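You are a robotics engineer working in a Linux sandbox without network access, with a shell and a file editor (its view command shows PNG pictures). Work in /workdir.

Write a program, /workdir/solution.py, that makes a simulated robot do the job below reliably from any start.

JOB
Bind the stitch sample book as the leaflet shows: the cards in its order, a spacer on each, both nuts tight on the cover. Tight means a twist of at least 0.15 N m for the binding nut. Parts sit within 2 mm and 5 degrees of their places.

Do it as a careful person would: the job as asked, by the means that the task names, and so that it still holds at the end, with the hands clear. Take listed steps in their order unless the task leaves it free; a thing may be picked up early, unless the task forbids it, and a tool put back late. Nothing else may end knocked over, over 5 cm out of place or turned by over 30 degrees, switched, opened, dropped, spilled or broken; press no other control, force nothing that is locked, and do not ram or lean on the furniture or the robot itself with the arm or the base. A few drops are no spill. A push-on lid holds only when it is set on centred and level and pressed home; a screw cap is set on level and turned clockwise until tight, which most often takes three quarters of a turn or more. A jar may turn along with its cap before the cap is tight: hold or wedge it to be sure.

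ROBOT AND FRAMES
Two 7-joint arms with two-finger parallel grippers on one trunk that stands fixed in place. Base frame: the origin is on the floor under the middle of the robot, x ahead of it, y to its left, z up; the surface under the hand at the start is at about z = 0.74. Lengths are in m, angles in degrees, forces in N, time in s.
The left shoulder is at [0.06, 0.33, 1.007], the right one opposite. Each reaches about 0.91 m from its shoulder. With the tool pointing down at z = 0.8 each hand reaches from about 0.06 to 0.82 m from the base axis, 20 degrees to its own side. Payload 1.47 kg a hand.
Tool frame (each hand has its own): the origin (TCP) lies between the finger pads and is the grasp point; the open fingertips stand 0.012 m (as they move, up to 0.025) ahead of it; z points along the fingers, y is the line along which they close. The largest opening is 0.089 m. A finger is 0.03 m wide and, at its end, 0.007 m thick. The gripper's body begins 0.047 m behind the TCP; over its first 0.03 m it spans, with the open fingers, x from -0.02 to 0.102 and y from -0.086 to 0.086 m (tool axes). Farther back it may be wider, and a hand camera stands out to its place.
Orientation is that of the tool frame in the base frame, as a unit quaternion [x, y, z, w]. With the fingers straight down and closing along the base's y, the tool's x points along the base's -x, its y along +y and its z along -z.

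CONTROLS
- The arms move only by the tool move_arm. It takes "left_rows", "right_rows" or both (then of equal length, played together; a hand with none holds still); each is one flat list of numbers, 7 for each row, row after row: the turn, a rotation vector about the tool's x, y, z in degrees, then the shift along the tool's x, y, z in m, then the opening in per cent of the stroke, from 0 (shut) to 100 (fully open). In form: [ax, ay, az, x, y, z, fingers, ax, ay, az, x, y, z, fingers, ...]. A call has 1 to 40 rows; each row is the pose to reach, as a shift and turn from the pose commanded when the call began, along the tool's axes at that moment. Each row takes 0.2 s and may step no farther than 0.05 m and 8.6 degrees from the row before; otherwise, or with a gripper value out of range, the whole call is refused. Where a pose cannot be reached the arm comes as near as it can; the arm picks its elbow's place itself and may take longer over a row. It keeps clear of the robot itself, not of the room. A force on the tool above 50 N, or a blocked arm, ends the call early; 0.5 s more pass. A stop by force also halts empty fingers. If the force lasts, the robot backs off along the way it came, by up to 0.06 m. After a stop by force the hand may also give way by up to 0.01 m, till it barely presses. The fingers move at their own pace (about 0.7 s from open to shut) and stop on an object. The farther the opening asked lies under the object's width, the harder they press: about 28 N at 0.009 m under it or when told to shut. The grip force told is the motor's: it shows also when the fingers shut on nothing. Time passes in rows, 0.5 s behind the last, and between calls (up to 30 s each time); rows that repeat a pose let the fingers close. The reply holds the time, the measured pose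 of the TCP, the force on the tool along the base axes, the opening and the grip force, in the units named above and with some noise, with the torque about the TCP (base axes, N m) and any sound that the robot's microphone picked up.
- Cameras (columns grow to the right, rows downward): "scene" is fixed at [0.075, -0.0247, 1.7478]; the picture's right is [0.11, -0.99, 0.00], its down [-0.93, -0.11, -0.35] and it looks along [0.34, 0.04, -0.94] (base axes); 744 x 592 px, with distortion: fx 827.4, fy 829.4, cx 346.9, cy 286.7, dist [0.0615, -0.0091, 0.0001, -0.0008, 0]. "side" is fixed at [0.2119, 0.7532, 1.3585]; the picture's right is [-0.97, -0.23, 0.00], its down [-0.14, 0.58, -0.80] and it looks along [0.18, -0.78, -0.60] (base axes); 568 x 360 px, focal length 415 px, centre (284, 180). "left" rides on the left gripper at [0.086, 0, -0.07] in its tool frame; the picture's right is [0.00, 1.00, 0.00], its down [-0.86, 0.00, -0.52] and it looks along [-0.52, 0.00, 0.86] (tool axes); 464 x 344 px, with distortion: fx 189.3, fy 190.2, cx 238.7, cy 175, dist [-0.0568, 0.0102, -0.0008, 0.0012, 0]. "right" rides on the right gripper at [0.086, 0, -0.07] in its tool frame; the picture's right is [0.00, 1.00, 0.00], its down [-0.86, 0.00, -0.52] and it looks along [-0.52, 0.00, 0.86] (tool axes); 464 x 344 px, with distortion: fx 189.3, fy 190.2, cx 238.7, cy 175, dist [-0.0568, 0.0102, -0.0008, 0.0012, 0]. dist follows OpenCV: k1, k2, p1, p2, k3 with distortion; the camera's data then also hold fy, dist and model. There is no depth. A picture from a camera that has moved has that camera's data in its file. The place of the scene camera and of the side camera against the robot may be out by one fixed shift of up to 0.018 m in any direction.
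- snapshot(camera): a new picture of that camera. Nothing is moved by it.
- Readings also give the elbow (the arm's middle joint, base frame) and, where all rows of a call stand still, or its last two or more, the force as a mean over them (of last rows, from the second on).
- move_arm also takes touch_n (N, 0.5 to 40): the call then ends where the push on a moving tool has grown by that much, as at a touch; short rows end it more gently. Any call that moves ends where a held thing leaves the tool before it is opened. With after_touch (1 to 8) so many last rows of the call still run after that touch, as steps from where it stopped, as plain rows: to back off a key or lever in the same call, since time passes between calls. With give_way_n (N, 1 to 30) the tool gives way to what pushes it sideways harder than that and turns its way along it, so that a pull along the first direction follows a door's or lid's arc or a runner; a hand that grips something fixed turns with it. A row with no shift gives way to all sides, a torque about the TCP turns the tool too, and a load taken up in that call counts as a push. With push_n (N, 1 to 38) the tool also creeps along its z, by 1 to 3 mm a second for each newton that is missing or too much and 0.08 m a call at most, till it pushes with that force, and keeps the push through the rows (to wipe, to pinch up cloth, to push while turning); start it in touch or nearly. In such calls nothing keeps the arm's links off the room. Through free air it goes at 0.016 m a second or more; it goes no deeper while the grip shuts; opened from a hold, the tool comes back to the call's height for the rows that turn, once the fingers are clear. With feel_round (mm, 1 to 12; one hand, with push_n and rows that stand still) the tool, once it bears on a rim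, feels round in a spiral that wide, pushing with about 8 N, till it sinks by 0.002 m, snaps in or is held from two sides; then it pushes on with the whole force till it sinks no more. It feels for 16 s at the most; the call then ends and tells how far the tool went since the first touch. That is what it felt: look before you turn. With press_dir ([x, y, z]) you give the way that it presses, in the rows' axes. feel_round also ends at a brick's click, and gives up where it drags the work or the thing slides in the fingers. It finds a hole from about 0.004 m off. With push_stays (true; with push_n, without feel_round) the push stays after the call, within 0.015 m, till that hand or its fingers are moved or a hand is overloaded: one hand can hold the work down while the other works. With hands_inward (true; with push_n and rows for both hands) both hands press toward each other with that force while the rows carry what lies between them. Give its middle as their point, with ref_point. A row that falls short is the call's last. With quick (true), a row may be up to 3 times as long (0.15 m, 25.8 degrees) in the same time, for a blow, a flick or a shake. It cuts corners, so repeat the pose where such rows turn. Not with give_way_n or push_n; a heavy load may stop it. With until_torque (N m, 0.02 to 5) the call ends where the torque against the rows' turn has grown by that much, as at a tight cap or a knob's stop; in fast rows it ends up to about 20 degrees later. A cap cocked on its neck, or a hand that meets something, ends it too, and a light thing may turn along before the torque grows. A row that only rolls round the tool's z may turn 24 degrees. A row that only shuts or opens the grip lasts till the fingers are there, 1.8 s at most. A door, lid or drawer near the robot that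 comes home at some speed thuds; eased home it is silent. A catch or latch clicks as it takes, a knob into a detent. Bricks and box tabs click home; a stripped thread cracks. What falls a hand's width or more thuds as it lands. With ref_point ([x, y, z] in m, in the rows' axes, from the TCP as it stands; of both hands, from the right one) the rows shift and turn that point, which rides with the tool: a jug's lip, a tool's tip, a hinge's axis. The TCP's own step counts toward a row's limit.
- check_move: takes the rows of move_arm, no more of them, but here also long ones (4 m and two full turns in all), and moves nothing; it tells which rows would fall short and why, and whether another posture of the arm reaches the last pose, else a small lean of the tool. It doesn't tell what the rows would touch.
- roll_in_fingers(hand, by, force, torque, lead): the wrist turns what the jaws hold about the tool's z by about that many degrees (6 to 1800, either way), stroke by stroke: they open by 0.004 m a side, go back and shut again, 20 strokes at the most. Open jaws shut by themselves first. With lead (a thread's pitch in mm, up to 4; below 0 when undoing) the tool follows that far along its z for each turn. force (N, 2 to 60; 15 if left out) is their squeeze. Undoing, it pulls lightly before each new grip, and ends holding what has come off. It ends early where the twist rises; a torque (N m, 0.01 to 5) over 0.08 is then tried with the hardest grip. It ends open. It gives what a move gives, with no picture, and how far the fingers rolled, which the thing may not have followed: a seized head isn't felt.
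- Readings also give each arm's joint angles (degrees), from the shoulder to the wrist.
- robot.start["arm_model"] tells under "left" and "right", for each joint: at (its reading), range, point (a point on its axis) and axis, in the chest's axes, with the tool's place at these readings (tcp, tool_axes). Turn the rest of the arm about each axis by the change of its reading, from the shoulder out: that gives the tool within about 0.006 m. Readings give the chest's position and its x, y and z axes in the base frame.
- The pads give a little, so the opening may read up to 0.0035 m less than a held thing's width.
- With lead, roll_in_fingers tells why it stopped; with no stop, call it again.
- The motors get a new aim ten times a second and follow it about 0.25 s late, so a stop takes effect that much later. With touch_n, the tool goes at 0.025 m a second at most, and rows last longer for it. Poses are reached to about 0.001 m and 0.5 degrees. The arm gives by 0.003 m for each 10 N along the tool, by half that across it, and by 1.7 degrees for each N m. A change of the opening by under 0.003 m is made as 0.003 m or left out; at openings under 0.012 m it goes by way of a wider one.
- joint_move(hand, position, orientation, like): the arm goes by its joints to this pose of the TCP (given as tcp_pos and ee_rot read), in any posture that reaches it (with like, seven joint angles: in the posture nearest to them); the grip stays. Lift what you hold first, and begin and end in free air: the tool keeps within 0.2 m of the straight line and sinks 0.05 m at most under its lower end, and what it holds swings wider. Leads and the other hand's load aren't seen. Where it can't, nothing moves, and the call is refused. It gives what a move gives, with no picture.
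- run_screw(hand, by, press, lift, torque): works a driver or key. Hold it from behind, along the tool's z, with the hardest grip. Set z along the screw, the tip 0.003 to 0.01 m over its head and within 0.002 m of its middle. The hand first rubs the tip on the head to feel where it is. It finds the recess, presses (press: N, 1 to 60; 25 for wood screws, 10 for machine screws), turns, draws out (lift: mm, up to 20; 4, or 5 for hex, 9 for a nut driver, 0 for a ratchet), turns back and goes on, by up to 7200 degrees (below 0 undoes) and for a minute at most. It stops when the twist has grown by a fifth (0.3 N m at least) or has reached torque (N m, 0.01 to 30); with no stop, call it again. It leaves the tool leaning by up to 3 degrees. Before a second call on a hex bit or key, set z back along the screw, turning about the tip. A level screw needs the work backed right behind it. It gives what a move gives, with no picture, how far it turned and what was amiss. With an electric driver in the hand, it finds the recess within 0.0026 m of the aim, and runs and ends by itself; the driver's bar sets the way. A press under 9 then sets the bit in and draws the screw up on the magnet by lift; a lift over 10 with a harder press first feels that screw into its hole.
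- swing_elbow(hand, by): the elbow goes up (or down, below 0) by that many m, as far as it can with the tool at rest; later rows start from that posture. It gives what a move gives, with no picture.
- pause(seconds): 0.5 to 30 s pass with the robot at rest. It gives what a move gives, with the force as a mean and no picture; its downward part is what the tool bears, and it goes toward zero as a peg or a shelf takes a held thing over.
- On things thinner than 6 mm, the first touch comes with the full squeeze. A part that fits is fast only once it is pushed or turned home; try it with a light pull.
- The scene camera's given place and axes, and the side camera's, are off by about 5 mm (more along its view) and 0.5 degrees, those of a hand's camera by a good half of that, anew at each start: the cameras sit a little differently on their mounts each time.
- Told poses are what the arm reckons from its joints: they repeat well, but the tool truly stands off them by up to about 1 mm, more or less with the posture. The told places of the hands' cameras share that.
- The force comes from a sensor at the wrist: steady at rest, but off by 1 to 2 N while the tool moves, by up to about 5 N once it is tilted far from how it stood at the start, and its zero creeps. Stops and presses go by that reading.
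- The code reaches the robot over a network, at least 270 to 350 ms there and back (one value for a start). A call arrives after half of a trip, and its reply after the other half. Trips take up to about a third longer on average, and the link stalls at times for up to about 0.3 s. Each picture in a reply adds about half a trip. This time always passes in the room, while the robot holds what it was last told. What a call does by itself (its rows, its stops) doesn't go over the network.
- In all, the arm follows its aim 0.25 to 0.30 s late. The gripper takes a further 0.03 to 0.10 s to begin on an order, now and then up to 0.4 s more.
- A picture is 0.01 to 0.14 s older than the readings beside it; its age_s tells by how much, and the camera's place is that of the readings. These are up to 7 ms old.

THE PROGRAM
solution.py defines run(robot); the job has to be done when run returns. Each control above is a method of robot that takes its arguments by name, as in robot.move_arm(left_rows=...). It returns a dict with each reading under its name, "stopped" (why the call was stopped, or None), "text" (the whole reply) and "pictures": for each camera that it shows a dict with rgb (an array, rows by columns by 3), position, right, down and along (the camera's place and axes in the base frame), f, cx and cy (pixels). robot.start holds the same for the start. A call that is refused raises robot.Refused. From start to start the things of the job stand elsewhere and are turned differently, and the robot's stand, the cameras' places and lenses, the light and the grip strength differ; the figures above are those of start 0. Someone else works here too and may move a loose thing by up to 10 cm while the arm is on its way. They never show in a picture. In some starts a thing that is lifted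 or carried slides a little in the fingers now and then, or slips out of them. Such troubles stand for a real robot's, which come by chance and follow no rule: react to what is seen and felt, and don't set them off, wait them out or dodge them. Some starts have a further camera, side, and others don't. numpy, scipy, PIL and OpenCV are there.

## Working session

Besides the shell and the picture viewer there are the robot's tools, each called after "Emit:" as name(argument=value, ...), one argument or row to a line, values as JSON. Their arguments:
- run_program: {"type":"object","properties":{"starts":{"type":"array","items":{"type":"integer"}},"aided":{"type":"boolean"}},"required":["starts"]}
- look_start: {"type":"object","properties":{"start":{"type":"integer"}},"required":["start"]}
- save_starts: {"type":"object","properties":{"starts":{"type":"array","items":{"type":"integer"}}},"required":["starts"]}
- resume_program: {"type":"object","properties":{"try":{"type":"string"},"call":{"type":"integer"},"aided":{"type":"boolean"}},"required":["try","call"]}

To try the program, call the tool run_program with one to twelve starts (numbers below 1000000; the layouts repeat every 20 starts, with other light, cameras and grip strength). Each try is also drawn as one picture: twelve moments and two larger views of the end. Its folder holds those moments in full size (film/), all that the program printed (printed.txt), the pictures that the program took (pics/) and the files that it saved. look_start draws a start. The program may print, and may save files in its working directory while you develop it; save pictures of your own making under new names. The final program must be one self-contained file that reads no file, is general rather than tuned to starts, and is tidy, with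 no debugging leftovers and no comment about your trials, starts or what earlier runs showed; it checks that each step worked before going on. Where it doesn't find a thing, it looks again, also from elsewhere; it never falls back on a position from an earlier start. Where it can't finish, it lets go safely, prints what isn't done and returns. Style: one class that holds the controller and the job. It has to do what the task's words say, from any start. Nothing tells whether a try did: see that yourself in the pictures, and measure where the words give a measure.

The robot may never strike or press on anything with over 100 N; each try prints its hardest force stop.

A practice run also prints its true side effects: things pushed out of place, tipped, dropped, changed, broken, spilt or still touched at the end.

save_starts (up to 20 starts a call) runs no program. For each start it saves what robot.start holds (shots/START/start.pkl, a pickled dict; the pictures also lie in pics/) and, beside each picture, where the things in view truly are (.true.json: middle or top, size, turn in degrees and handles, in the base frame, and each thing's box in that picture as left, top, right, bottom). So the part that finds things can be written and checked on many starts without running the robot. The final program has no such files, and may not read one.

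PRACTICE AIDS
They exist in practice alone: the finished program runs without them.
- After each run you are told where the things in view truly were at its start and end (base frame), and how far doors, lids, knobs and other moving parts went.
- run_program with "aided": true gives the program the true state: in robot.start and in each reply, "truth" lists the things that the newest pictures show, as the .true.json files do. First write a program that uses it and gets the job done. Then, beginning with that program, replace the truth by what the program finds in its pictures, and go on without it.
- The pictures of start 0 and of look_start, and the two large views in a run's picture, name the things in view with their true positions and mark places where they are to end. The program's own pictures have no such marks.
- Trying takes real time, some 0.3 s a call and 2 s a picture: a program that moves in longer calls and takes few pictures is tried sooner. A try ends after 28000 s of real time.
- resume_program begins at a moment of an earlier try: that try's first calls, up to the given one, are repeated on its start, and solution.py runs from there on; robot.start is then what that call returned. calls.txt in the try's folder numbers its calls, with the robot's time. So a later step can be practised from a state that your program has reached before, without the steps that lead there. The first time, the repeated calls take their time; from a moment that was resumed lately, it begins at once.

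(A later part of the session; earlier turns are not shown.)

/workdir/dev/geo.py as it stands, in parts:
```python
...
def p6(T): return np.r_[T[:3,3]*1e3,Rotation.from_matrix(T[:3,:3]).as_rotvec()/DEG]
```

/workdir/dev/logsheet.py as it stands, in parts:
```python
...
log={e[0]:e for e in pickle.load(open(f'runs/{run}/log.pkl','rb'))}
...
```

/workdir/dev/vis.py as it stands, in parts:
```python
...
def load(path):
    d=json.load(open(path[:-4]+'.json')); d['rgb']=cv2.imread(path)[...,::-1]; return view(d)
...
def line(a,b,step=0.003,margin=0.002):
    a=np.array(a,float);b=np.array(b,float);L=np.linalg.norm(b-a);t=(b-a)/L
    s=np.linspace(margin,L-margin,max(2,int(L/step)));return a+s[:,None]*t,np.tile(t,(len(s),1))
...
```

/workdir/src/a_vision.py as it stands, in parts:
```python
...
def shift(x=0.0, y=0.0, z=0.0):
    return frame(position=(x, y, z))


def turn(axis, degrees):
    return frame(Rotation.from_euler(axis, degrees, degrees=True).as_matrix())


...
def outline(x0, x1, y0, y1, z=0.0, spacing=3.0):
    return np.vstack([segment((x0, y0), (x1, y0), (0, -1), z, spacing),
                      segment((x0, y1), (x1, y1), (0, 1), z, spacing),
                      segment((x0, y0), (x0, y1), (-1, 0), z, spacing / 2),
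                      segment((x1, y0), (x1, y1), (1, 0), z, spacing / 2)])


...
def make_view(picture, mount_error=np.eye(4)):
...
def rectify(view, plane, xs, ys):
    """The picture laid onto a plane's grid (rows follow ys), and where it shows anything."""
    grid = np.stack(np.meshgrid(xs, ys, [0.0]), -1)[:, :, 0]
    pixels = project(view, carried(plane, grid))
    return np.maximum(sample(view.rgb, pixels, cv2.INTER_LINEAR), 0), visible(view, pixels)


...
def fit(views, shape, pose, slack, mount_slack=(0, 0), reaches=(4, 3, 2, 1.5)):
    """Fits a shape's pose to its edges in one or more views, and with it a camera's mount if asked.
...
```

```bash
cd /workdir; cat dev/logsheet.py dev/sheet.py dev/crop.py; python3 - <<'EOF'
import pickle,json
s=pickle.load(open('shots/0/start.pkl','rb'))
print(s.keys())
print(json.dumps(s['arm_model'],default=str)[:3000])
EOF
grep -l check_move runs/*/calls.txt; ls runs/005_start0 runs/004_start0 runs/003_start0; python3 dev/logsheet.py v/a.png runs/005_start0 3 1.4 card0_beside card2_beside card4_beside sp1_beside sp4_beside card5_beside
```

```text
import sys,cv2,numpy as np,pickle
out,run,cols,sc=sys.argv[1],sys.argv[2],int(sys.argv[3]),float(sys.argv[4])
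log={e[0]:e for e in pickle.load(open(f'runs/{run}/log.pkl','rb'))}
ims=[]
for t in sys.argv[5:]:
    e=log[t];im=np.ascontiguousarray(e[2]['pictures'][e[1]]['rgb'][40:330,110:370,::-1])
    im=cv2.resize(im,None,fx=sc,fy=sc,interpolation=cv2.INTER_CUBIC)
    cv2.putText(im,t,(3,14),0,0.5,(0,255,255),1); ims.append(im)
while len(ims)%cols: ims.append(np.zeros_like(ims[0]))
cv2.imwrite(out,np.vstack([np.hstack(ims[j:j+cols]) for j in range(0,len(ims),cols)]))
import sys,cv2,numpy as np
# usage: sheet.py out cols scale files...
out,cols,sc=sys.argv[1],int(sys.argv[2]),float(sys.argv[3])
ims=[]
for f in sys.argv[4:]:
    im=cv2.imread(f); im=cv2.resize(im,None,fx=sc,fy=sc,interpolation=cv2.INTER_CUBIC if sc>1 else cv2.INTER_AREA)
    cv2.putText(im,f.split('/')[-1][:-4],(3,14),0,0.5,(0,255,255),1); ims.append(im)
H=max(i.shape[0] for i in ims);W=max(i.shape[1] for i in ims)
ims=[cv2.copyMakeBorder(i,0,H-i.shape[0],0,W-i.shape[1],0) for i in ims]
while len(ims)%cols: ims.append(np.zeros_like(ims[0]))
cv2.imwrite(out,np.vstack([np.hstack(ims[j:j+cols]) for j in range(0,len(ims),cols)]))
import sys,cv2,numpy as np
# usage: crop.py out cols scale half file:x:y ...
out,cols,sc,h=sys.argv[1],int(sys.argv[2]),float(sys.argv[3]),int(sys.argv[4])
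ims=[]
for a in sys.argv[5:]:
    f,x,y=a.split(':');x=int(x);y=int(y)
    im=cv2.copyMakeBorder(cv2.imread(f),h,h,h,h,0)[y:y+2*h,x:x+2*h]
    im=(255*(im/255.)**0.7).astype(np.uint8)
    im=cv2.resize(im,None,fx=sc,fy=sc,interpolation=cv2.INTER_CUBIC)
    cv2.putText(im,a.split('/')[-1],(3,14),0,0.45,(0,255,255),1); ims.append(im)
while len(ims)%cols: ims.append(np.zeros_like(ims[0]))
cv2.imwrite(out,np.vstack([np.hstack(ims[j:j+cols]) for j in range(0,len(ims),cols)]))
dict_keys(['stopped', 'text', 'clock', 'left_tcp_pos', 'left_ee_rot', 'left_wrist_force', 'left_ft_torque', 'left_finger_gap', 'left_grip_force', 'left_joint angles', 'left_elbow', 'right_tcp_pos', 'right_ee_rot', 'right_wrist_force', 'right_ft_torque', 'right_finger_gap', 'right_grip_force', 'right_joint angles', 'right_elbow', 'chest position', 'chest axes', 'pictures', 'arm_model'])
{"left": {"at": [40.31, -12.31, -13.36, 115.56, -2.89, 76.43, -152.04], "range": [[-175.0, 175.0], [-116.0, 118.0], [-175.0, 175.0], [-3.0, 181.0], [-175.0, 175.0], [-95.0, 178.0], [-175.0, 175.0]], "point": [[0.06, 0.33, 0.0], [0.06, 0.33, 0.0], [0.0124, 0.3704, 0.2863], [0.0583, 0.3474, 0.2972], [0.3703, 0.1864, 0.2921], [0.3703, 0.1864, 0.2921], [0.4375, 0.1507, 0.1951]], "axis": [[0.0, 0.0, -1.0], [0.6469, 0.7626, 0.0], [0.1625, -0.1379, -0.977], [0.4573, 0.8879, -0.0492], [-0.8589, 0.4554, 0.2344], [0.4684, 0.8835, -0.0002], [-0.0002, 0.0003, 1.0]], "slides": [false, false, false, false, false, false, false], "tcp": [0.4375, 0.1507, 0.0453], "tool_axes": [[-1.0, -0.0006, -0.0002], [-0.0006, 1.0, -0.0003], [0.0002, -0.0003, -1.0]]}, "right": {"at": [-58.45, 38.24, 85.56, 97.68, -38.68, 81.11, -147.21], "range": [[-175.0, 175.0], [-116.0, 118.0], [-175.0, 175.0], [-3.0, 181.0], [-175.0, 175.0], [-95.0, 178.0], [-175.0,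 175.0]], "point": [[0.06, -0.33, 0.0], [0.06, -0.33, 0.0], [0.1549, -0.4846, 0.2301], [0.2012, -0.4599, 0.2276], [0.5195, -0.3119, 0.2352], [0.5195, -0.3119, 0.2352], [0.5836, -0.2706, 0.1384]], "axis": [[0.0, 0.0, 1.0], [0.8522, 0.5233, 0.0], [0.3239, -0.5275, 0.7854], [-0.3437, 0.7078, 0.6171], [0.8303, 0.5361, -0.1524], [-0.5425, 0.84, -0.0008], [0.0023, 0.0006, -1.0]], "slides": [false, false, false, false, false, false, false], "tcp": [0.5839, -0.2705, -0.0114], "tool_axes": [[-1.0, -0.0011, -0.0023], [-0.0011, 1.0, 0.0005], [0.0023, 0.0006, -1.0]]}}
runs/003_start0:
calls.txt
film
film.png
log.pkl
pics
printed.txt
solution.py

runs/004_start0:
calls.txt
film
film.png
pics
printed.txt
solution.py

runs/005_start0:
calls.txt
film
film.png
log.pkl
pics
printed.txt
solution.pyTraceback (most recent call last):
  File "/workdir/dev/logsheet.py", line 3, in <module>
    log={e[0]:e for e in pickle.load(open(f'runs/{run}/log.pkl','rb'))}
                                     ~~~~^^^^^^^^^^^^^^^^^^^^^^^^^^^^
FileNotFoundError: [Errno 2] No such file or directory: 'runs/runs/005_start0/log.pkl'
```

View /workdir/v/leaf.png

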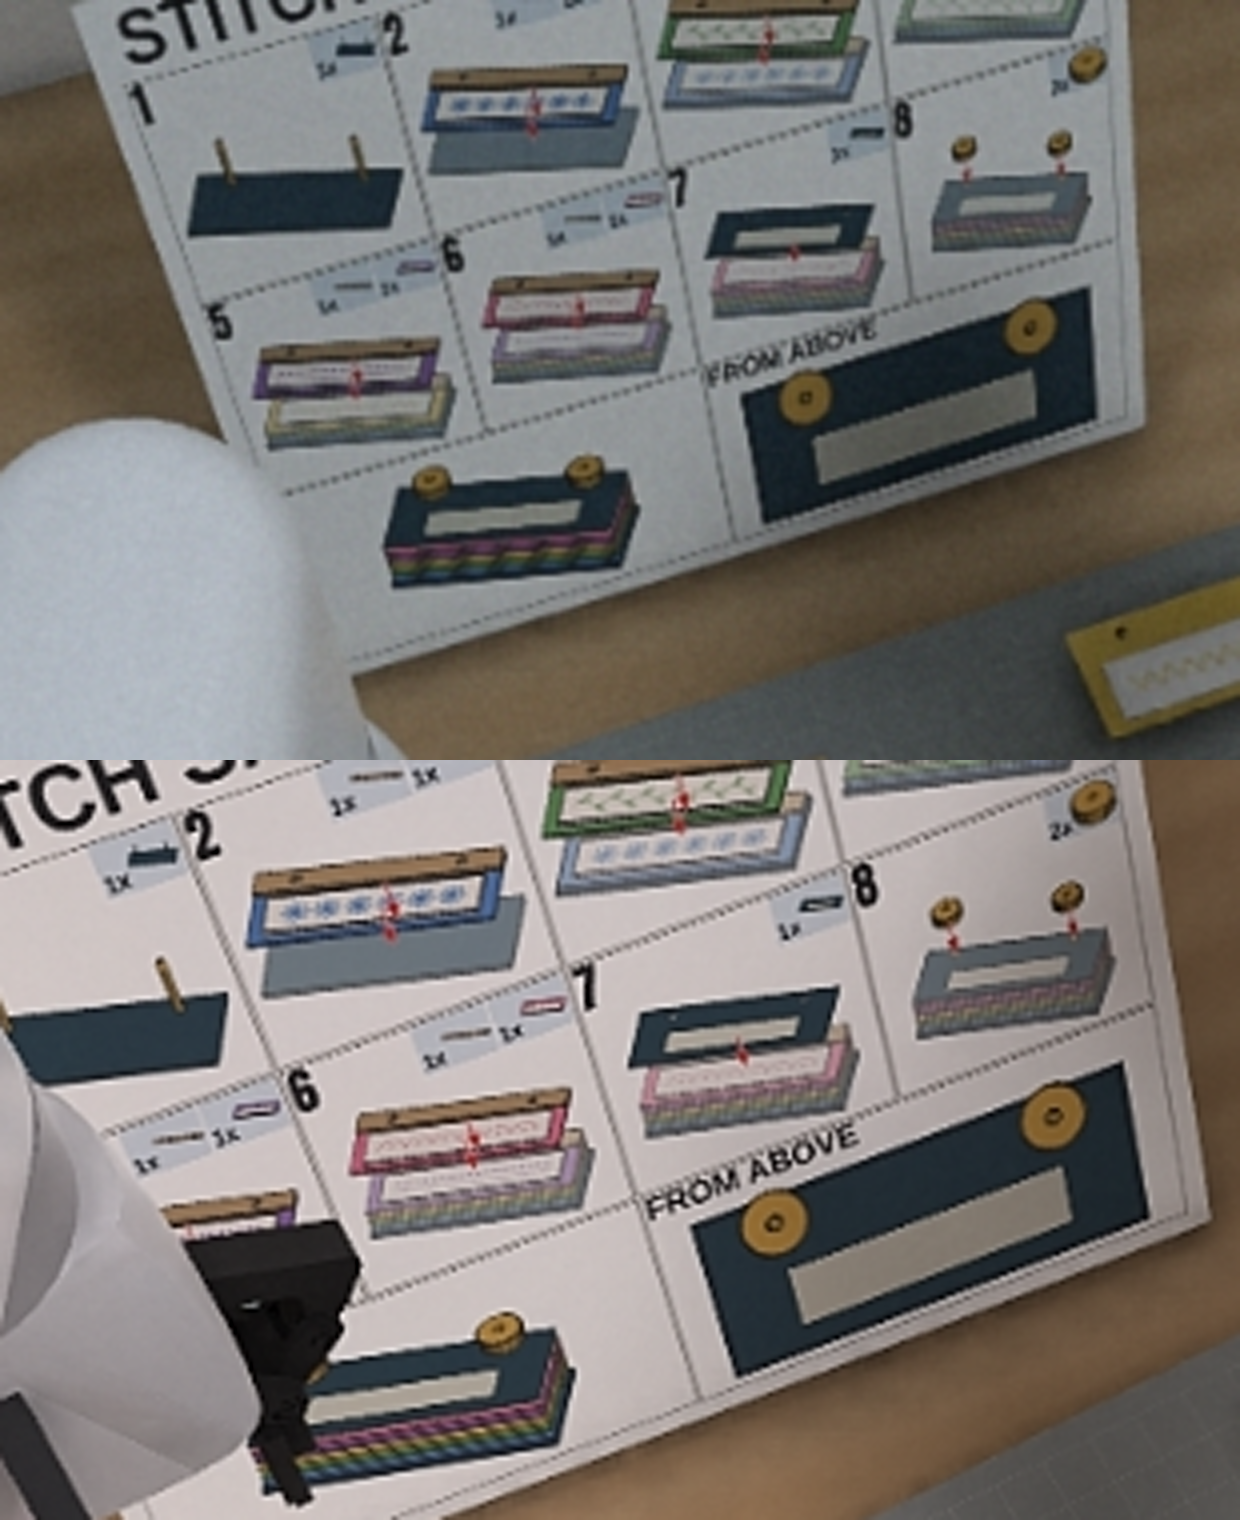

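```bash
cd /workdir; python3 dev/logsheet.py v/a.png 005_start0 3 1.8 card0_beside card2_beside card4_beside sp1_beside sp4_beside card5_beside; python3 - <<'EOF'
import json,glob
for s in range(20):
    d=json.load(open(f'shots/{s}/pics/000_scene.true.json'))
    L=d if isinstance(d,list) else d.get('things',d)
    if s==0: print(json.dumps(L[0])[:600]); print([t['name'] for t in L])
    for t in L:
        if 'leaf' in t['name'] or 'manual' in t['name']: print(s,{k:v for k,v in t.items() if k not in('name',)})
EOF
```

```text
{"name": "sample card", "centre": [0.348, -0.275, 0.758], "size": [0.15, 0.056, 0.006], "yaw": -90.0, "tilt": 0, "foot_top_z": [0.755, 0.761], "box": [513, 339, 638, 399]}
['sample card', 'spacer strip', 'sample card', 'spacer strip', 'sample card', 'spacer strip', 'sample card', 'spacer strip', 'sample card', 'spacer strip', 'front cover', 'binding nut', 'binding nut', 'book parts board', 'sample book leaflet', 'back cover']
0 {'centre': [0.747, -0.022, 0.873], 'size': [0.42, 0.193, 0.265], 'yaw': -90.0, 'tilt': 0, 'foot_top_z': [0.74, 1.005], 'box': [239, -32, 595, 153]}
1 {'centre': [0.769, 0.064, 0.873], 'size': [0.42, 0.193, 0.265], 'yaw': -88.0, 'tilt': 0, 'foot_top_z': [0.74, 1.005], 'box': [319, -32, 643, 211]}
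2 {'centre': [0.821, -0.174, 0.873], 'size': [0.42, 0.193, 0.265], 'yaw': -91.0, 'tilt': 0, 'foot_top_z': [0.74, 1.005], 'box': [177, -31, 447, 169]}
4 {'centre': [0.716, -0.14, 0.873], 'size': [0.42, 0.193, 0.265], 'yaw': -80.0, 'tilt': 0, 'foot_top_z': [0.74, 1.005], 'box': [185, -31, 465, 189]}
5 {'centre': [0.72, -0.126, 0.873], 'size': [0.42, 0.193, 0.265], 'yaw': -95.0, 'tilt': 0, 'foot_top_z': [0.74, 1.005], 'box': [79, -30, 413, 216]}
6 {'centre': [0.765, -0.169, 0.873], 'size': [0.42, 0.193, 0.265], 'yaw': -82.0, 'tilt': 0, 'foot_top_z': [0.74, 1.005], 'box': [145, -31, 437, 180]}
8 {'centre': [0.808, -0.119, 0.873], 'size': [0.42, 0.193, 0.265], 'yaw': -93.0, 'tilt': 0, 'foot_top_z': [0.74, 1.005], 'box': [73, -31, 359, 194]}
12 {'centre': [0.796, 0.077, 0.873], 'size': [0.42, 0.193, 0.265], 'yaw': -87.0, 'tilt': 0, 'foot_top_z': [0.74, 1.005], 'box': [70, 428, 415, 607]}
13 {'centre': [0.722, 0.018, 0.873], 'size': [0.42, 0.193, 0.265], 'yaw': -88.0, 'tilt': 0, 'foot_top_z': [0.74, 1.005], 'box': [234, -30, 557, 120]}
15 {'centre': [0.718, -0.04, 0.873], 'size': [0.42, 0.193, 0.265], 'yaw': -90.0, 'tilt': 0, 'foot_top_z': [0.74, 1.005], 'box': [153, -1, 428, 208]}
16 {'centre': [0.771, -0.101, 0.873], 'size': [0.42, 0.193, 0.265], 'yaw': -100.0, 'tilt': 0, 'foot_top_z': [0.74, 1.005], 'box': [486, -34, 750, 336]}
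19 {'centre': [0.71, -0.154, 0.873], 'size': [0.42, 0.193, 0.265], 'yaw': -96.0, 'tilt': 0, 'foot_top_z': [0.74, 1.005], 'box': [460, -33, 749, 299]}
```

View /workdir/v/a.png

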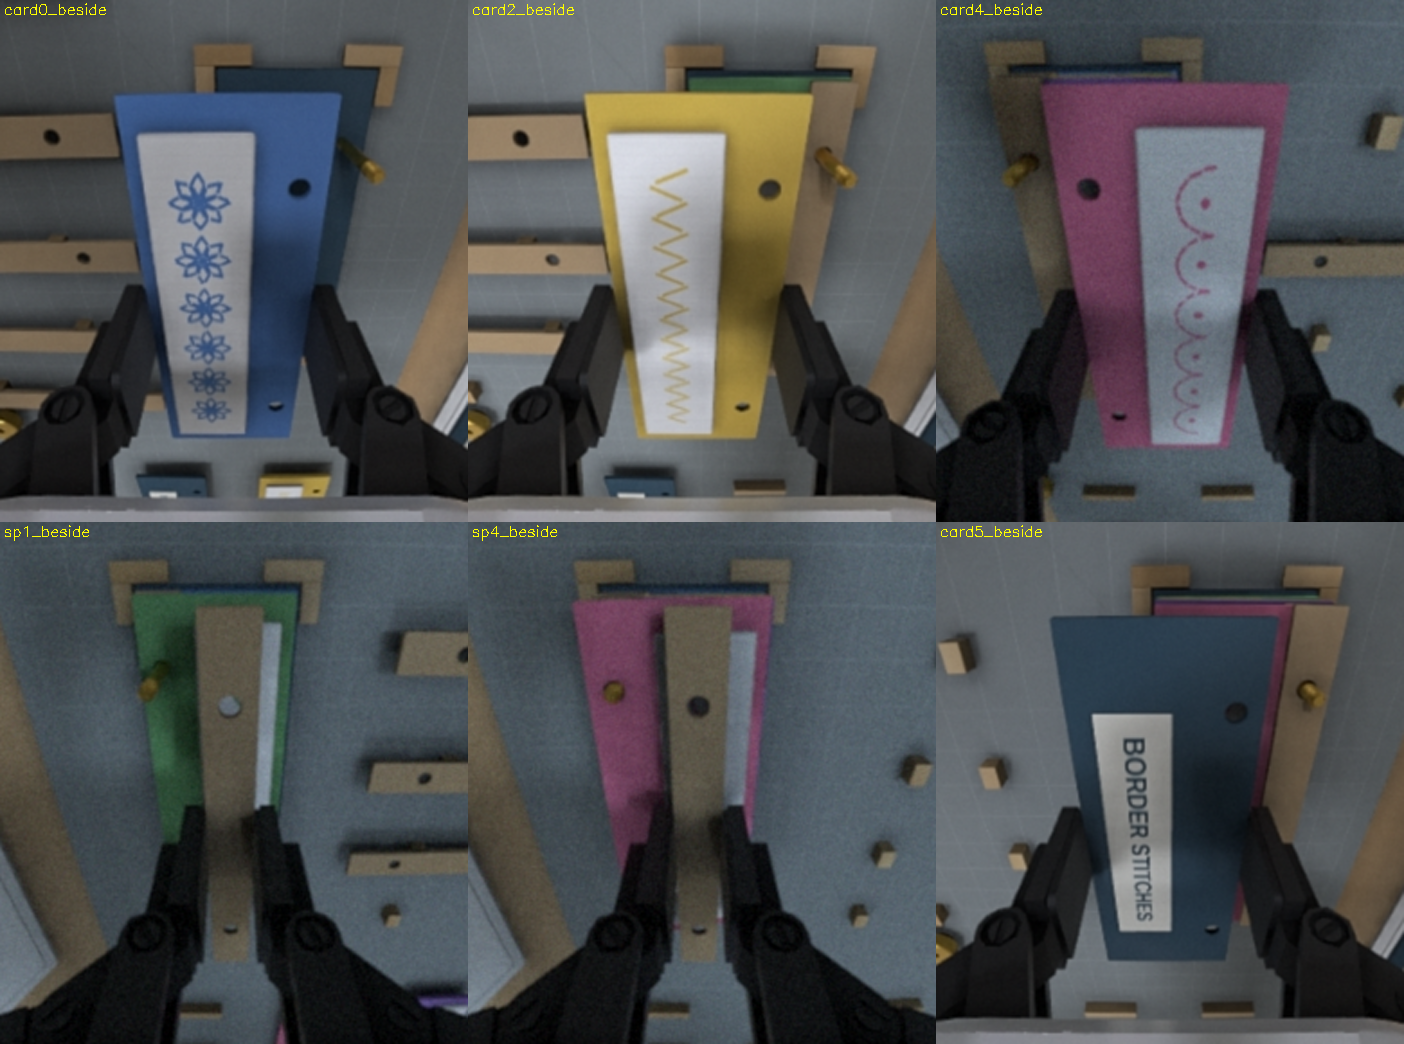

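```bash
cd /workdir; python3 - <<'EOF'
import cv2,numpy as np,pickle
ims=[]
for s in range(20):
    p=pickle.load(open(f'shots/{s}/start.pkl','rb'))['pictures']['scene']
    im=np.ascontiguousarray(p['rgb'][...,::-1]);print(s,im.shape,np.round(p['position'],2),np.round(p['along'],2),round(p['f']))
    im=cv2.resize(im,(400,318),interpolation=cv2.INTER_AREA);cv2.putText(im,str(s),(3,18),0,.7,(0,255,255),2);ims.append(im)
cv2.imwrite('v/a.png',np.vstack([np.hstack(ims[i:i+5]) for i in range(0,20,5)]))
EOF
```

```text
0 (592, 744, 3) [ 0.08 -0.02  1.75] [ 0.34  0.04 -0.94] 827
1 (592, 744, 3) [ 0.26 -0.06  1.78] [ 0.14  0.09 -0.99] 629
2 (592, 744, 3) [0.17 0.04 1.74] [ 0.27 -0.1  -0.96] 585
3 (592, 744, 3) [ 0.15 -0.14  2.1 ] [ 0.17  0.11 -0.98] 829
4 (592, 744, 3) [0.01 0.   2.1 ] [ 0.26 -0.06 -0.96] 829
5 (592, 744, 3) [0.13 0.04 1.75] [ 0.26 -0.14 -0.95] 733
6 (592, 744, 3) [ 0.06 -0.04  1.72] [ 0.34 -0.1  -0.94] 626
7 (592, 744, 3) [0.11 0.29 2.05] [ 0.29 -0.25 -0.92] 829
8 (592, 744, 3) [0.18 0.06 1.75] [ 0.2  -0.13 -0.97] 544
9 (592, 744, 3) [ 0.28 -0.19  1.78] [ 0.12  0.18 -0.98] 713
10 (592, 744, 3) [ 0.09 -0.    1.74] [ 0.33  0.02 -0.94] 791
11 (592, 744, 3) [0.06 0.16 2.09] [ 0.24 -0.12 -0.96] 829
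12 (592, 744, 3) [0.55 0.09 1.79] [-0.16 -0.07 -0.98] 579
13 (592, 744, 3) [0.19 0.05 1.78] [ 0.14  0.01 -0.99] 674
14 (592, 744, 3) [ 0.69 -0.05  1.76] [-0.21 -0.06 -0.98] 692
15 (592, 744, 3) [-0.09  0.06  2.06] [ 0.36 -0.08 -0.93] 829
16 (592, 744, 3) [ 0.23 -0.22  1.78] [ 0.12  0.19 -0.97] 684
17 (592, 744, 3) [ 0.62 -0.    1.78] [-0.15  0.01 -0.99] 690
18 (592, 744, 3) [0.63 0.03 1.78] [-0.18 -0.03 -0.98] 650
19 (592, 744, 3) [ 0.19 -0.21  1.78] [ 0.1   0.12 -0.99] 695
```

View /workdir/v/a.png

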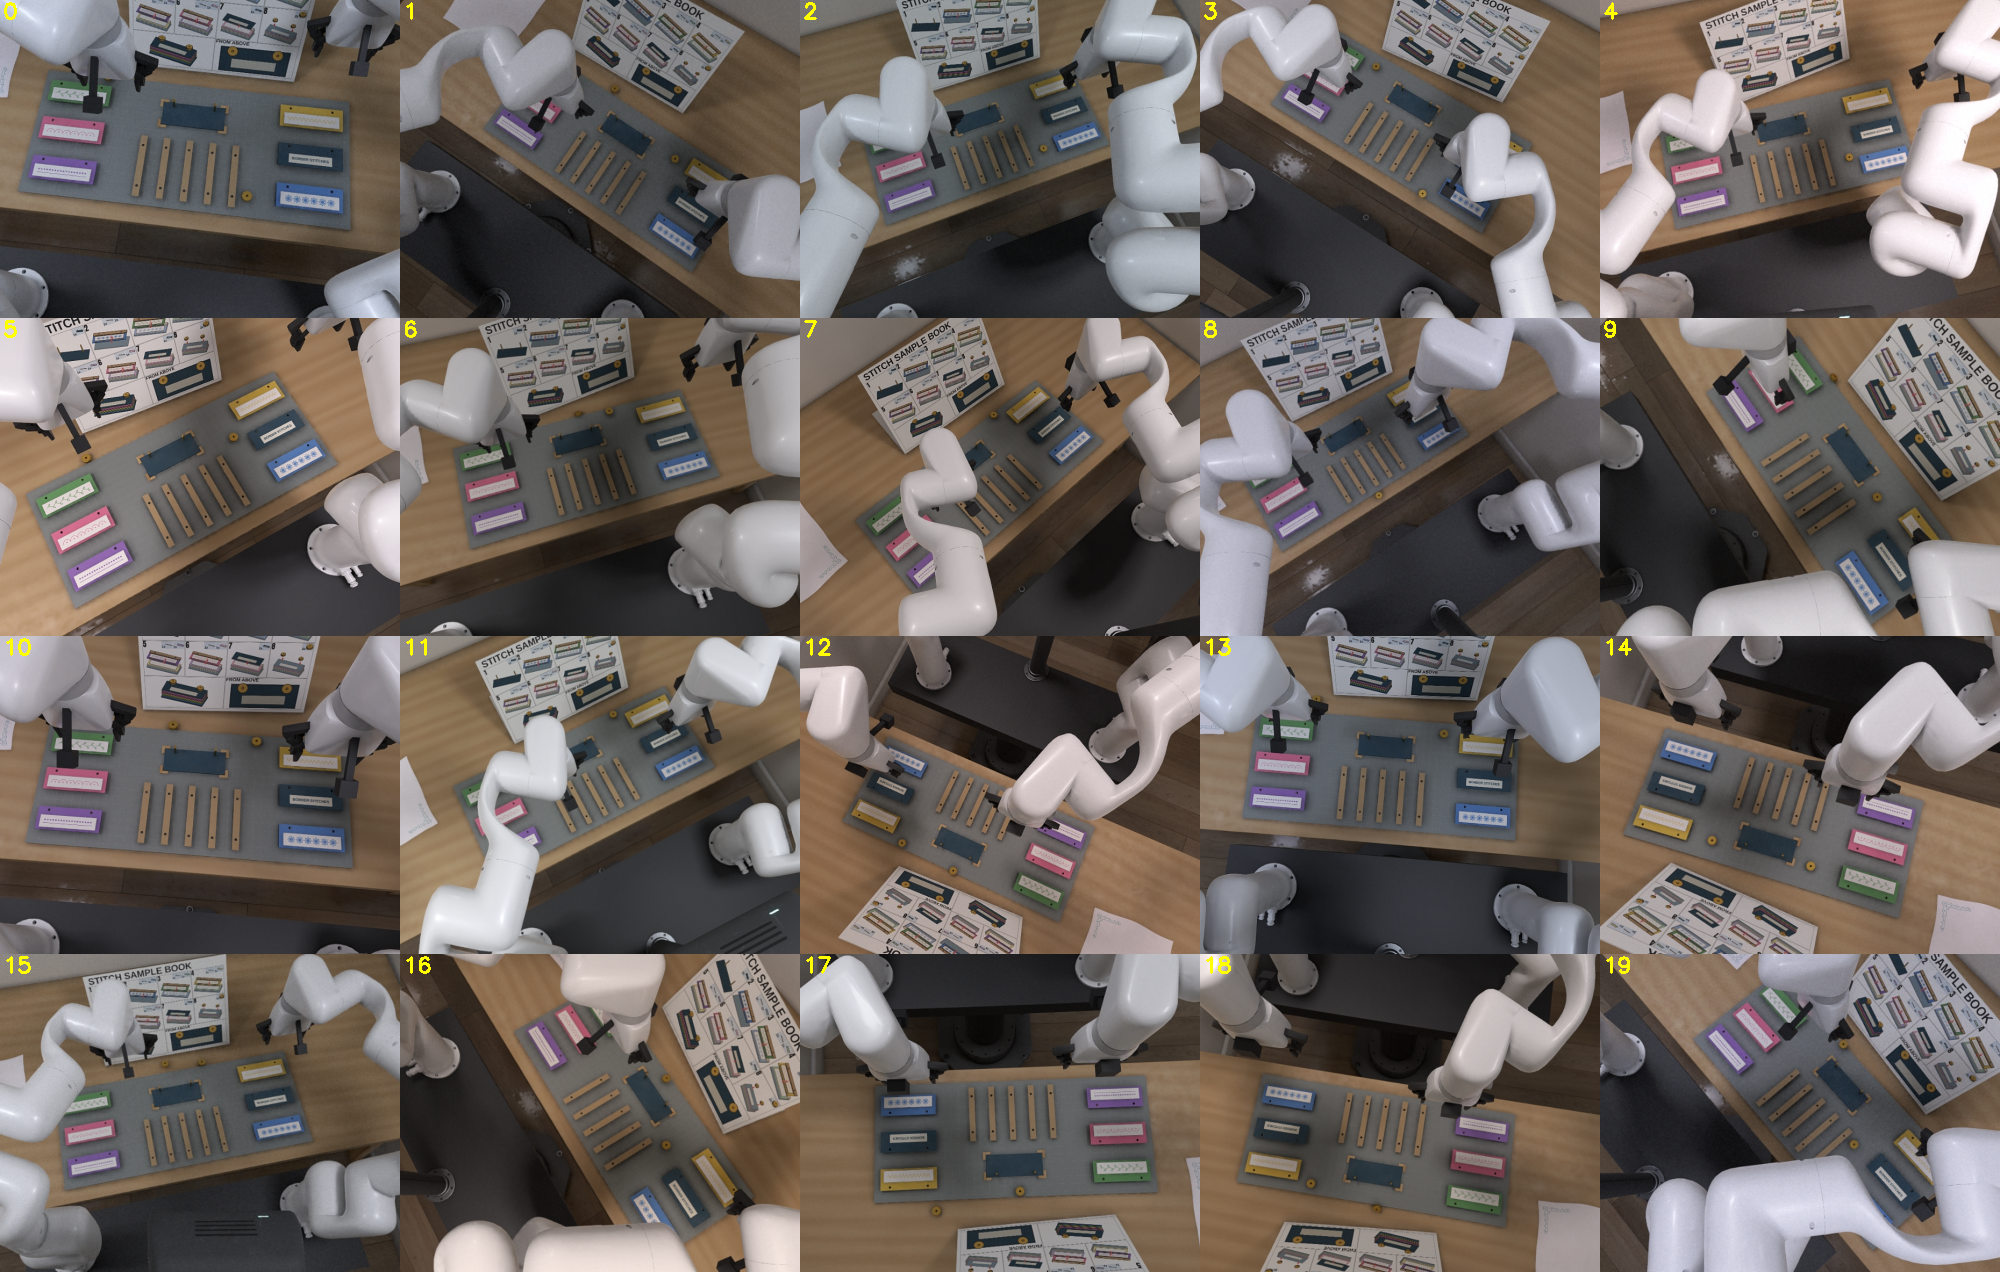

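```bash
cd /workdir; cat > dev/truth.py <<'EOF'
import json,glob,pickle,numpy as np
def truth(s):
    out={}
    for f in sorted(glob.glob(f'shots/{s}/pics/*.true.json')):
        d=json.load(open(f));L=d if isinstance(d,list) else d.get('things',d)
        for t in L: out[(t['name'],tuple(t['centre']))]=t
    return list(out.values())
def start(s): return pickle.load(open(f'shots/{s}/start.pkl','rb'))
EOF
cat > dev/l1.py <<'EOF'
from geo import *
from truth import *
ims=[]
for s in range(20):
    T=truth(s);L=[t for t in T if 'leaflet' in t['name']];B=[t for t in T if 'board' in t['name']]
    print(s,B[0]['centre'] if B else None,L[0]['centre'] if L else None,L[0]['yaw'] if L else None,[ (t['centre'],t['tilt']) for t in T if 'nut' in t['name']])
    if not L or s not in (0,4,15,12): continue
    P=shift(*L[0]['centre'][:2],.74)@turn('z',L[0]['yaw'])@shift(0,-.0965,0)@turn('x',63.2)
    for c in ('scene','left'):
        v=make_view(start(s)['pictures'][c])
        im,ok=rectify(v,P,np.arange(-.23,.23,.001),np.arange(.31,-.02,-.001))
        im=np.ascontiguousarray(np.clip(im*1.3,0,255).astype(np.uint8)[...,::-1]);cv2.rectangle(im,(20,13),(440,310),(0,0,255),1);ims.append(im)
cv2.imwrite('v/a.png',np.vstack([np.hstack(ims[i:i+4]) for i in (0,4)]))
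EOF
python3 dev/l1.py
```

```text
0 [0.448, 0.01, 0.747] [0.747, -0.022, 0.873] -90.0 [([0.604, 0.235, 0.752], 0), ([0.335, -0.134, 0.752], 0)]
1 [0.448, -0.04, 0.747] [0.769, 0.064, 0.873] -88.0 [([0.627, 0.071, 0.746], 0), ([0.541, -0.205, 0.752], 0)]
2 [0.498, -0.09, 0.747] [0.821, -0.174, 0.873] -91.0 [([0.665, 0.117, 0.749], 38), ([0.398, -0.257, 0.752], 0)]
3 [0.498, 0.01, 0.747] None None [([0.615, 0.172, 0.752], 0), ([0.345, -0.16, 0.752], 0)]
4 [0.398, -0.09, 0.747] [0.716, -0.14, 0.873] -80.0 [([0.566, 0.14, 0.747], 9), ([0.33, -0.27, 0.752], 0)]
5 [0.398, -0.09, 0.747] [0.72, -0.126, 0.873] -95.0 [([0.571, 0.112, 0.746], 0), ([0.434, -0.263, 0.752], 0)]
6 [0.448, -0.14, 0.747] [0.765, -0.169, 0.873] -82.0 [([0.614, -0.168, 0.749], 42), ([0.591, -0.265, 0.752], 0)]
7 [0.498, -0.04, 0.747] None None [([0.638, 0.103, 0.752], 0), ([0.646, -0.213, 0.752], 0)]
8 [0.498, -0.04, 0.747] [0.808, -0.119, 0.873] -93.0 [([0.631, 0.108, 0.752], 0), ([0.324, -0.025, 0.746], 0)]
9 [0.498, -0.04, 0.747] None None [([0.664, 0.172, 0.749], 43), ([0.56, -0.174, 0.752], 0)]
10 [0.448, 0.01, 0.747] None None [([0.619, 0.073, 0.747], 7), ([0.587, -0.142, 0.752], 0)]
11 [0.448, -0.04, 0.747] None None [([0.622, 0.147, 0.746], 0), ([0.591, -0.217, 0.752], 0)]
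12 [0.498, 0.01, 0.747] [0.796, 0.077, 0.873] -87.0 [([0.652, 0.027, 0.752], 0), ([0.641, -0.159, 0.752], 0)]
13 [0.398, 0.06, 0.747] [0.722, 0.018, 0.873] -88.0 [([0.596, 0.272, 0.746], 0), ([0.523, -0.104, 0.752], 0)]
14 [0.548, -0.14, 0.747] None None [([0.647, -0.012, 0.752], 0), ([0.657, -0.283, 0.752], 0)]
15 [0.398, -0.04, 0.747] [0.718, -0.04, 0.873] -90.0 [([0.588, -0.023, 0.746], 0), ([0.568, -0.143, 0.747], 7)]
16 [0.448, -0.09, 0.747] [0.771, -0.101, 0.873] -100.0 [([0.592, -0.075, 0.752], 0), ([0.483, -0.234, 0.752], 0)]
17 [0.548, 0.06, 0.747] None None [([0.692, 0.071, 0.752], 0), ([0.734, -0.153, 0.746], 0)]
18 [0.548, 0.01, 0.747] None None [([0.714, 0.033, 0.75], 46), ([0.679, -0.161, 0.752], 0)]
19 [0.398, -0.14, 0.747] [0.71, -0.154, 0.873] -96.0 [([0.553, -0.055, 0.752], 0), ([0.385, -0.285, 0.752], 0)]
```

View /workdir/v/a.png

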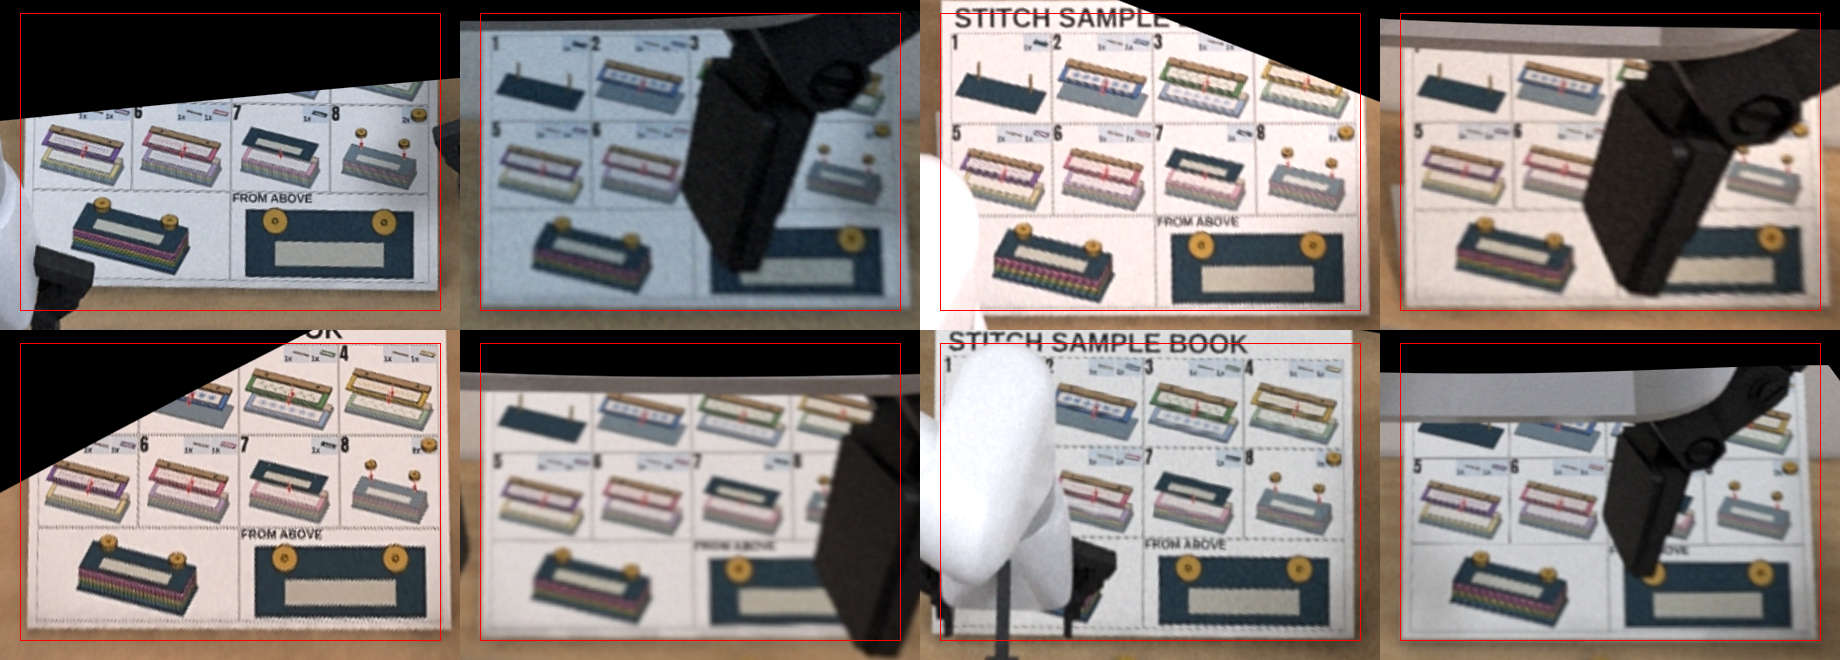

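```bash
cd /workdir; cat > dev/l2.py <<'EOF'
from geo import *
from truth import *
ims=[]
for s,c in ((15,'scene'),(4,'scene')):
    T=truth(s);L=[t for t in T if 'leaflet' in t['name']]
    P=shift(*L[0]['centre'][:2],.74)@turn('z',L[0]['yaw'])@shift(0,-.0965,0)@turn('x',57.3)
    v=make_view(start(s)['pictures'][c])
    S=SimpleNamespace(edges=outline(-210,210,0,315,0,8))
    f=fit([v],S,P,(8,8,8,3,1,2),reaches=(12,8,5,3,2));print(f.support,p6(np.linalg.inv(P)@f.pose))
    im,ok=rectify(v,f.pose,np.arange(-.23,.23,.0005),np.arange(.33,-.02,-.0005))
    im=np.ascontiguousarray(np.clip(im,0,255).astype(np.uint8)[...,::-1]);cv2.rectangle(im,(40,30),(880,660),(0,0,255),1)
    for x in range(-200,201,50): cv2.line(im,(460+2*x,660),(460+2*x,675),(255,0,0),1);cv2.putText(im,str(x),(445+2*x,692),0,.45,(255,0,0),1)
    for y in range(0,316,25): cv2.line(im,(880,660-2*y),(890,660-2*y),(255,0,0),1);cv2.putText(im,str(y),(890,664-2*y),0,.45,(255,0,0),1)
    ims.append(im)
cv2.imwrite('v/a.png',np.hstack(ims))
EOF
python3 dev/l2.py; python3 dev/logsheet.py v/b.png 006_start0 4 1.8 righthover rightlift rightover rightdown lefthover leftlift leftover leftdone 2>&1 | tail -1; python3 -c "
import pickle
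print([e[0] for e in pickle.load(open('runs/006_start0/log.pkl','rb'))])"; cat runs/006_start0/solution.py | tail -60
```

```text
0.5080645161290323 [  3.09  -1.58 -27.85  11.75   2.76   2.11]
0.25888324873096447 [ 15.66 -29.67 -50.88   3.     7.36  -0.05]
['righthover', 'rightlift', 'rightover', 'rightdown', 'rightroll0', 'rightroll1', 'rightroll2', 'rightroll3', 'rightdone', 'lefthover', 'leftlift', 'leftover', 'leftdown', 'leftturn0', 'leftturn1', 'leftturn2', 'leftturn3', 'leftturn4', 'leftturn5', 'leftturn6', 'leftturn7', 'leftdone']
    def pose(s,h):
        return np.array(s.last[h+'_tcp_pos']),Rot.from_quat(s.last[h+'_ee_rot']).as_matrix()
    def go(s,h,p=None,R=None,g=None,step=0.04,hold=0,say=None,**k):
        if g is not None: s.grip[h]=g
        p0,R0=s.cmd[h]
        if R is None: R=R0
        p=p0 if p is None else np.array(p,float)
        d=R0.T@(p-p0); w=np.degrees(Rot.from_matrix(R0.T@R).as_rotvec())
        n=int(max(1,np.ceil(np.linalg.norm(d)/step),np.ceil(np.linalg.norm(w)/8)))
        out=[]
        for i in list(range(1,n+1))+[n]*hold:
            out+=list(w*i/n)+list(d*i/n)+[min(100,s.grip[h]/0.0888*100)]
        s.last=s.r.move_arm(**{h+'_rows':[float(x) for x in out]},**k)
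        q,Q=s.pose(h)
        if s.last['stopped']:
            t=np.clip((q-p0)@(p-p0)/max(1e-9,(p-p0)@(p-p0)),0,1); s.cmd[h]=(p0+t*(p-p0),R)
        elif 'push_n' in k: s.cmd[h]=(q,R)
        else: s.cmd[h]=(p+0.15*(q-p),Rot.from_rotvec(0.15*Rot.from_matrix(Q@R.T).as_rotvec()).as_matrix()@R)
        if say or s.last['stopped']: s.show(h,say,p)
        return s.last
    def show(s,h,say,p=None):
        q,Q=s.pose(h);r=s.last
        print(say,h[0],q,'' if p is None else np.round((q-p)*1e3,1),(r['stopped'] or '')[:70],r[h+'_wrist_force'],r[h+'_ft_torque'],r[h+'_finger_gap'],r[h+'_grip_force'],r['clock'],r.get('sound',''))
    def snap(s,c,tag=''):
        r=s.r.snapshot(camera=c); s.log.append((tag,c,dict(r),dict(s.last))); return r
    def save(s):
        pickle.dump(s.log,open('log.pkl','wb'))
def run(robot):
    robot.start=robot.pause(seconds=0.5)
    s=P(robot)
    park={'left':([0.35,0.42,1.0],down(270)),'right':([0.35,-0.42,1.0],down(90))}
    def nuts(r): print('   ',[(t['centre'],t['yaw'],t['tilt'],t['foot_top_z']) for t in r['truth'] if t['name']=='binding nut'])
    for h,x,y,py in (('right',0.335,-0.134,-0.04),('left',0.604,0.235,0.06)):
        s.go(h,[x,y,0.85],down(180),g=0.036)
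        s.go(h,[x,y,0.80]); s.snap(h,h+'hover')
        zg=0.759-0.007+tip(0.024)+0.0006
        s.go(h,[x,y,zg],step=0.01,touch_n=4)
        s.go(h,g=0.019,hold=3,say='grip')
        s.go(h,[x,y,0.85],step=0.02); s.snap(h,h+'lift')
        s.go(h,[0.543,py,0.85],down(180))
        s.go(h,[0.543,py,zg+0.79-0.746+0.003],say='over'); nuts(s.snap(h,h+'over'))
        s.go(h,[0.543,py,zg+0.782-0.746],step=0.001,touch_n=3,say='down %.4f'%(zg+0.782-0.746)); nuts(s.snap(h,h+'down'))
        if h=='right':
            for k in range(4):
                s.last=robot.roll_in_fingers(hand=h,by=360,force=20,torque=0.25,lead=0.8)
                print([l for l in s.last['text'].split('\n') if not l.startswith(('left_','right_','chest'))],[k for k in s.last if not k.startswith(('left_','right_','chest'))]); s.show(h,'roll');print(s.last[h+'_joint angles']); nuts(s.snap(h,h+'roll%d'%k))
            s.cmd[h]=s.pose(h)
        else:
            yaw=180
            for k in range(8):
                for j in range(2):
                    yaw-=60
                    s.go(h,None,down(yaw),say='turn',push_n=3,until_torque=0.25)
                nuts(s.snap(h,h+'turn%d'%k))
                if s.last['stopped']: break
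                s.go(h,g=0.034,hold=2); yaw=180; s.go(h,s.cmd[h][0],down(yaw)); s.go(h,g=0.018,hold=2)
        s.go(h,g=0.04,hold=2)
        s.go(h,s.cmd[h][0]+[0,0,0.06]); nuts(s.snap(h,h+'done'))
        s.go(h,*park[h])
    s.save()
```

View /workdir/v/a.png

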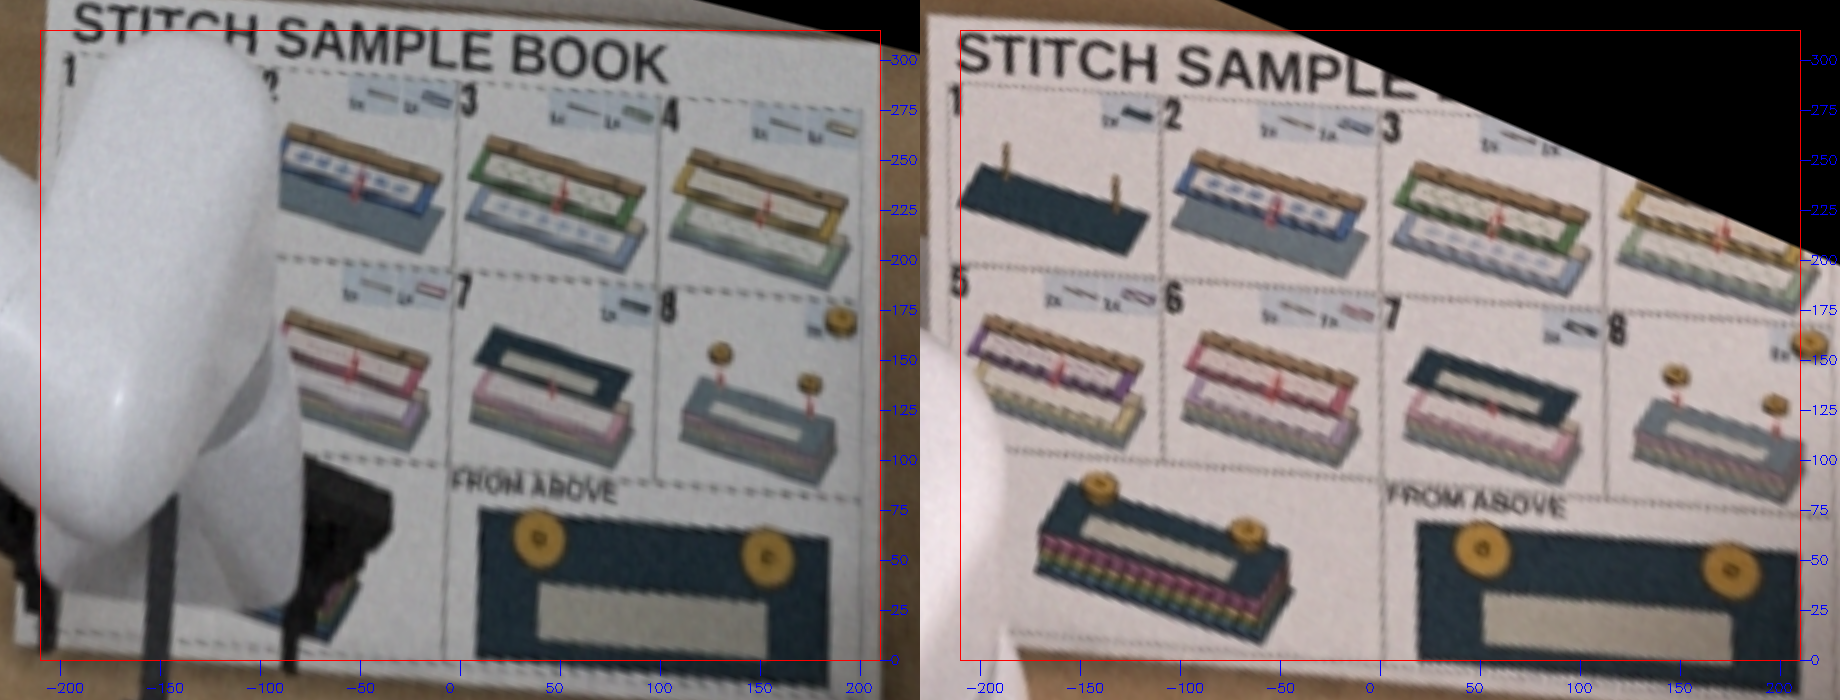

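```bash
cd /workdir; python3 - <<'EOF'
import cv2,numpy as np
ims=[]
for s,(x0,y0) in ((7,(110,0)),(15,(130,0))):
    im=cv2.imread(f'shots/{s}/pics/000_scene.png')[y0:y0+270,x0:x0+320]
    ims.append(cv2.resize(im,None,fx=3,fy=3,interpolation=cv2.INTER_CUBIC))
cv2.imwrite('v/a.png',np.hstack(ims))
EOF
python3 dev/logsheet.py v/b.png 006_start0 4 1.8 righthover rightlift rightover rightdown lefthover leftlift leftover leftdone
```

```text
(no output)
```

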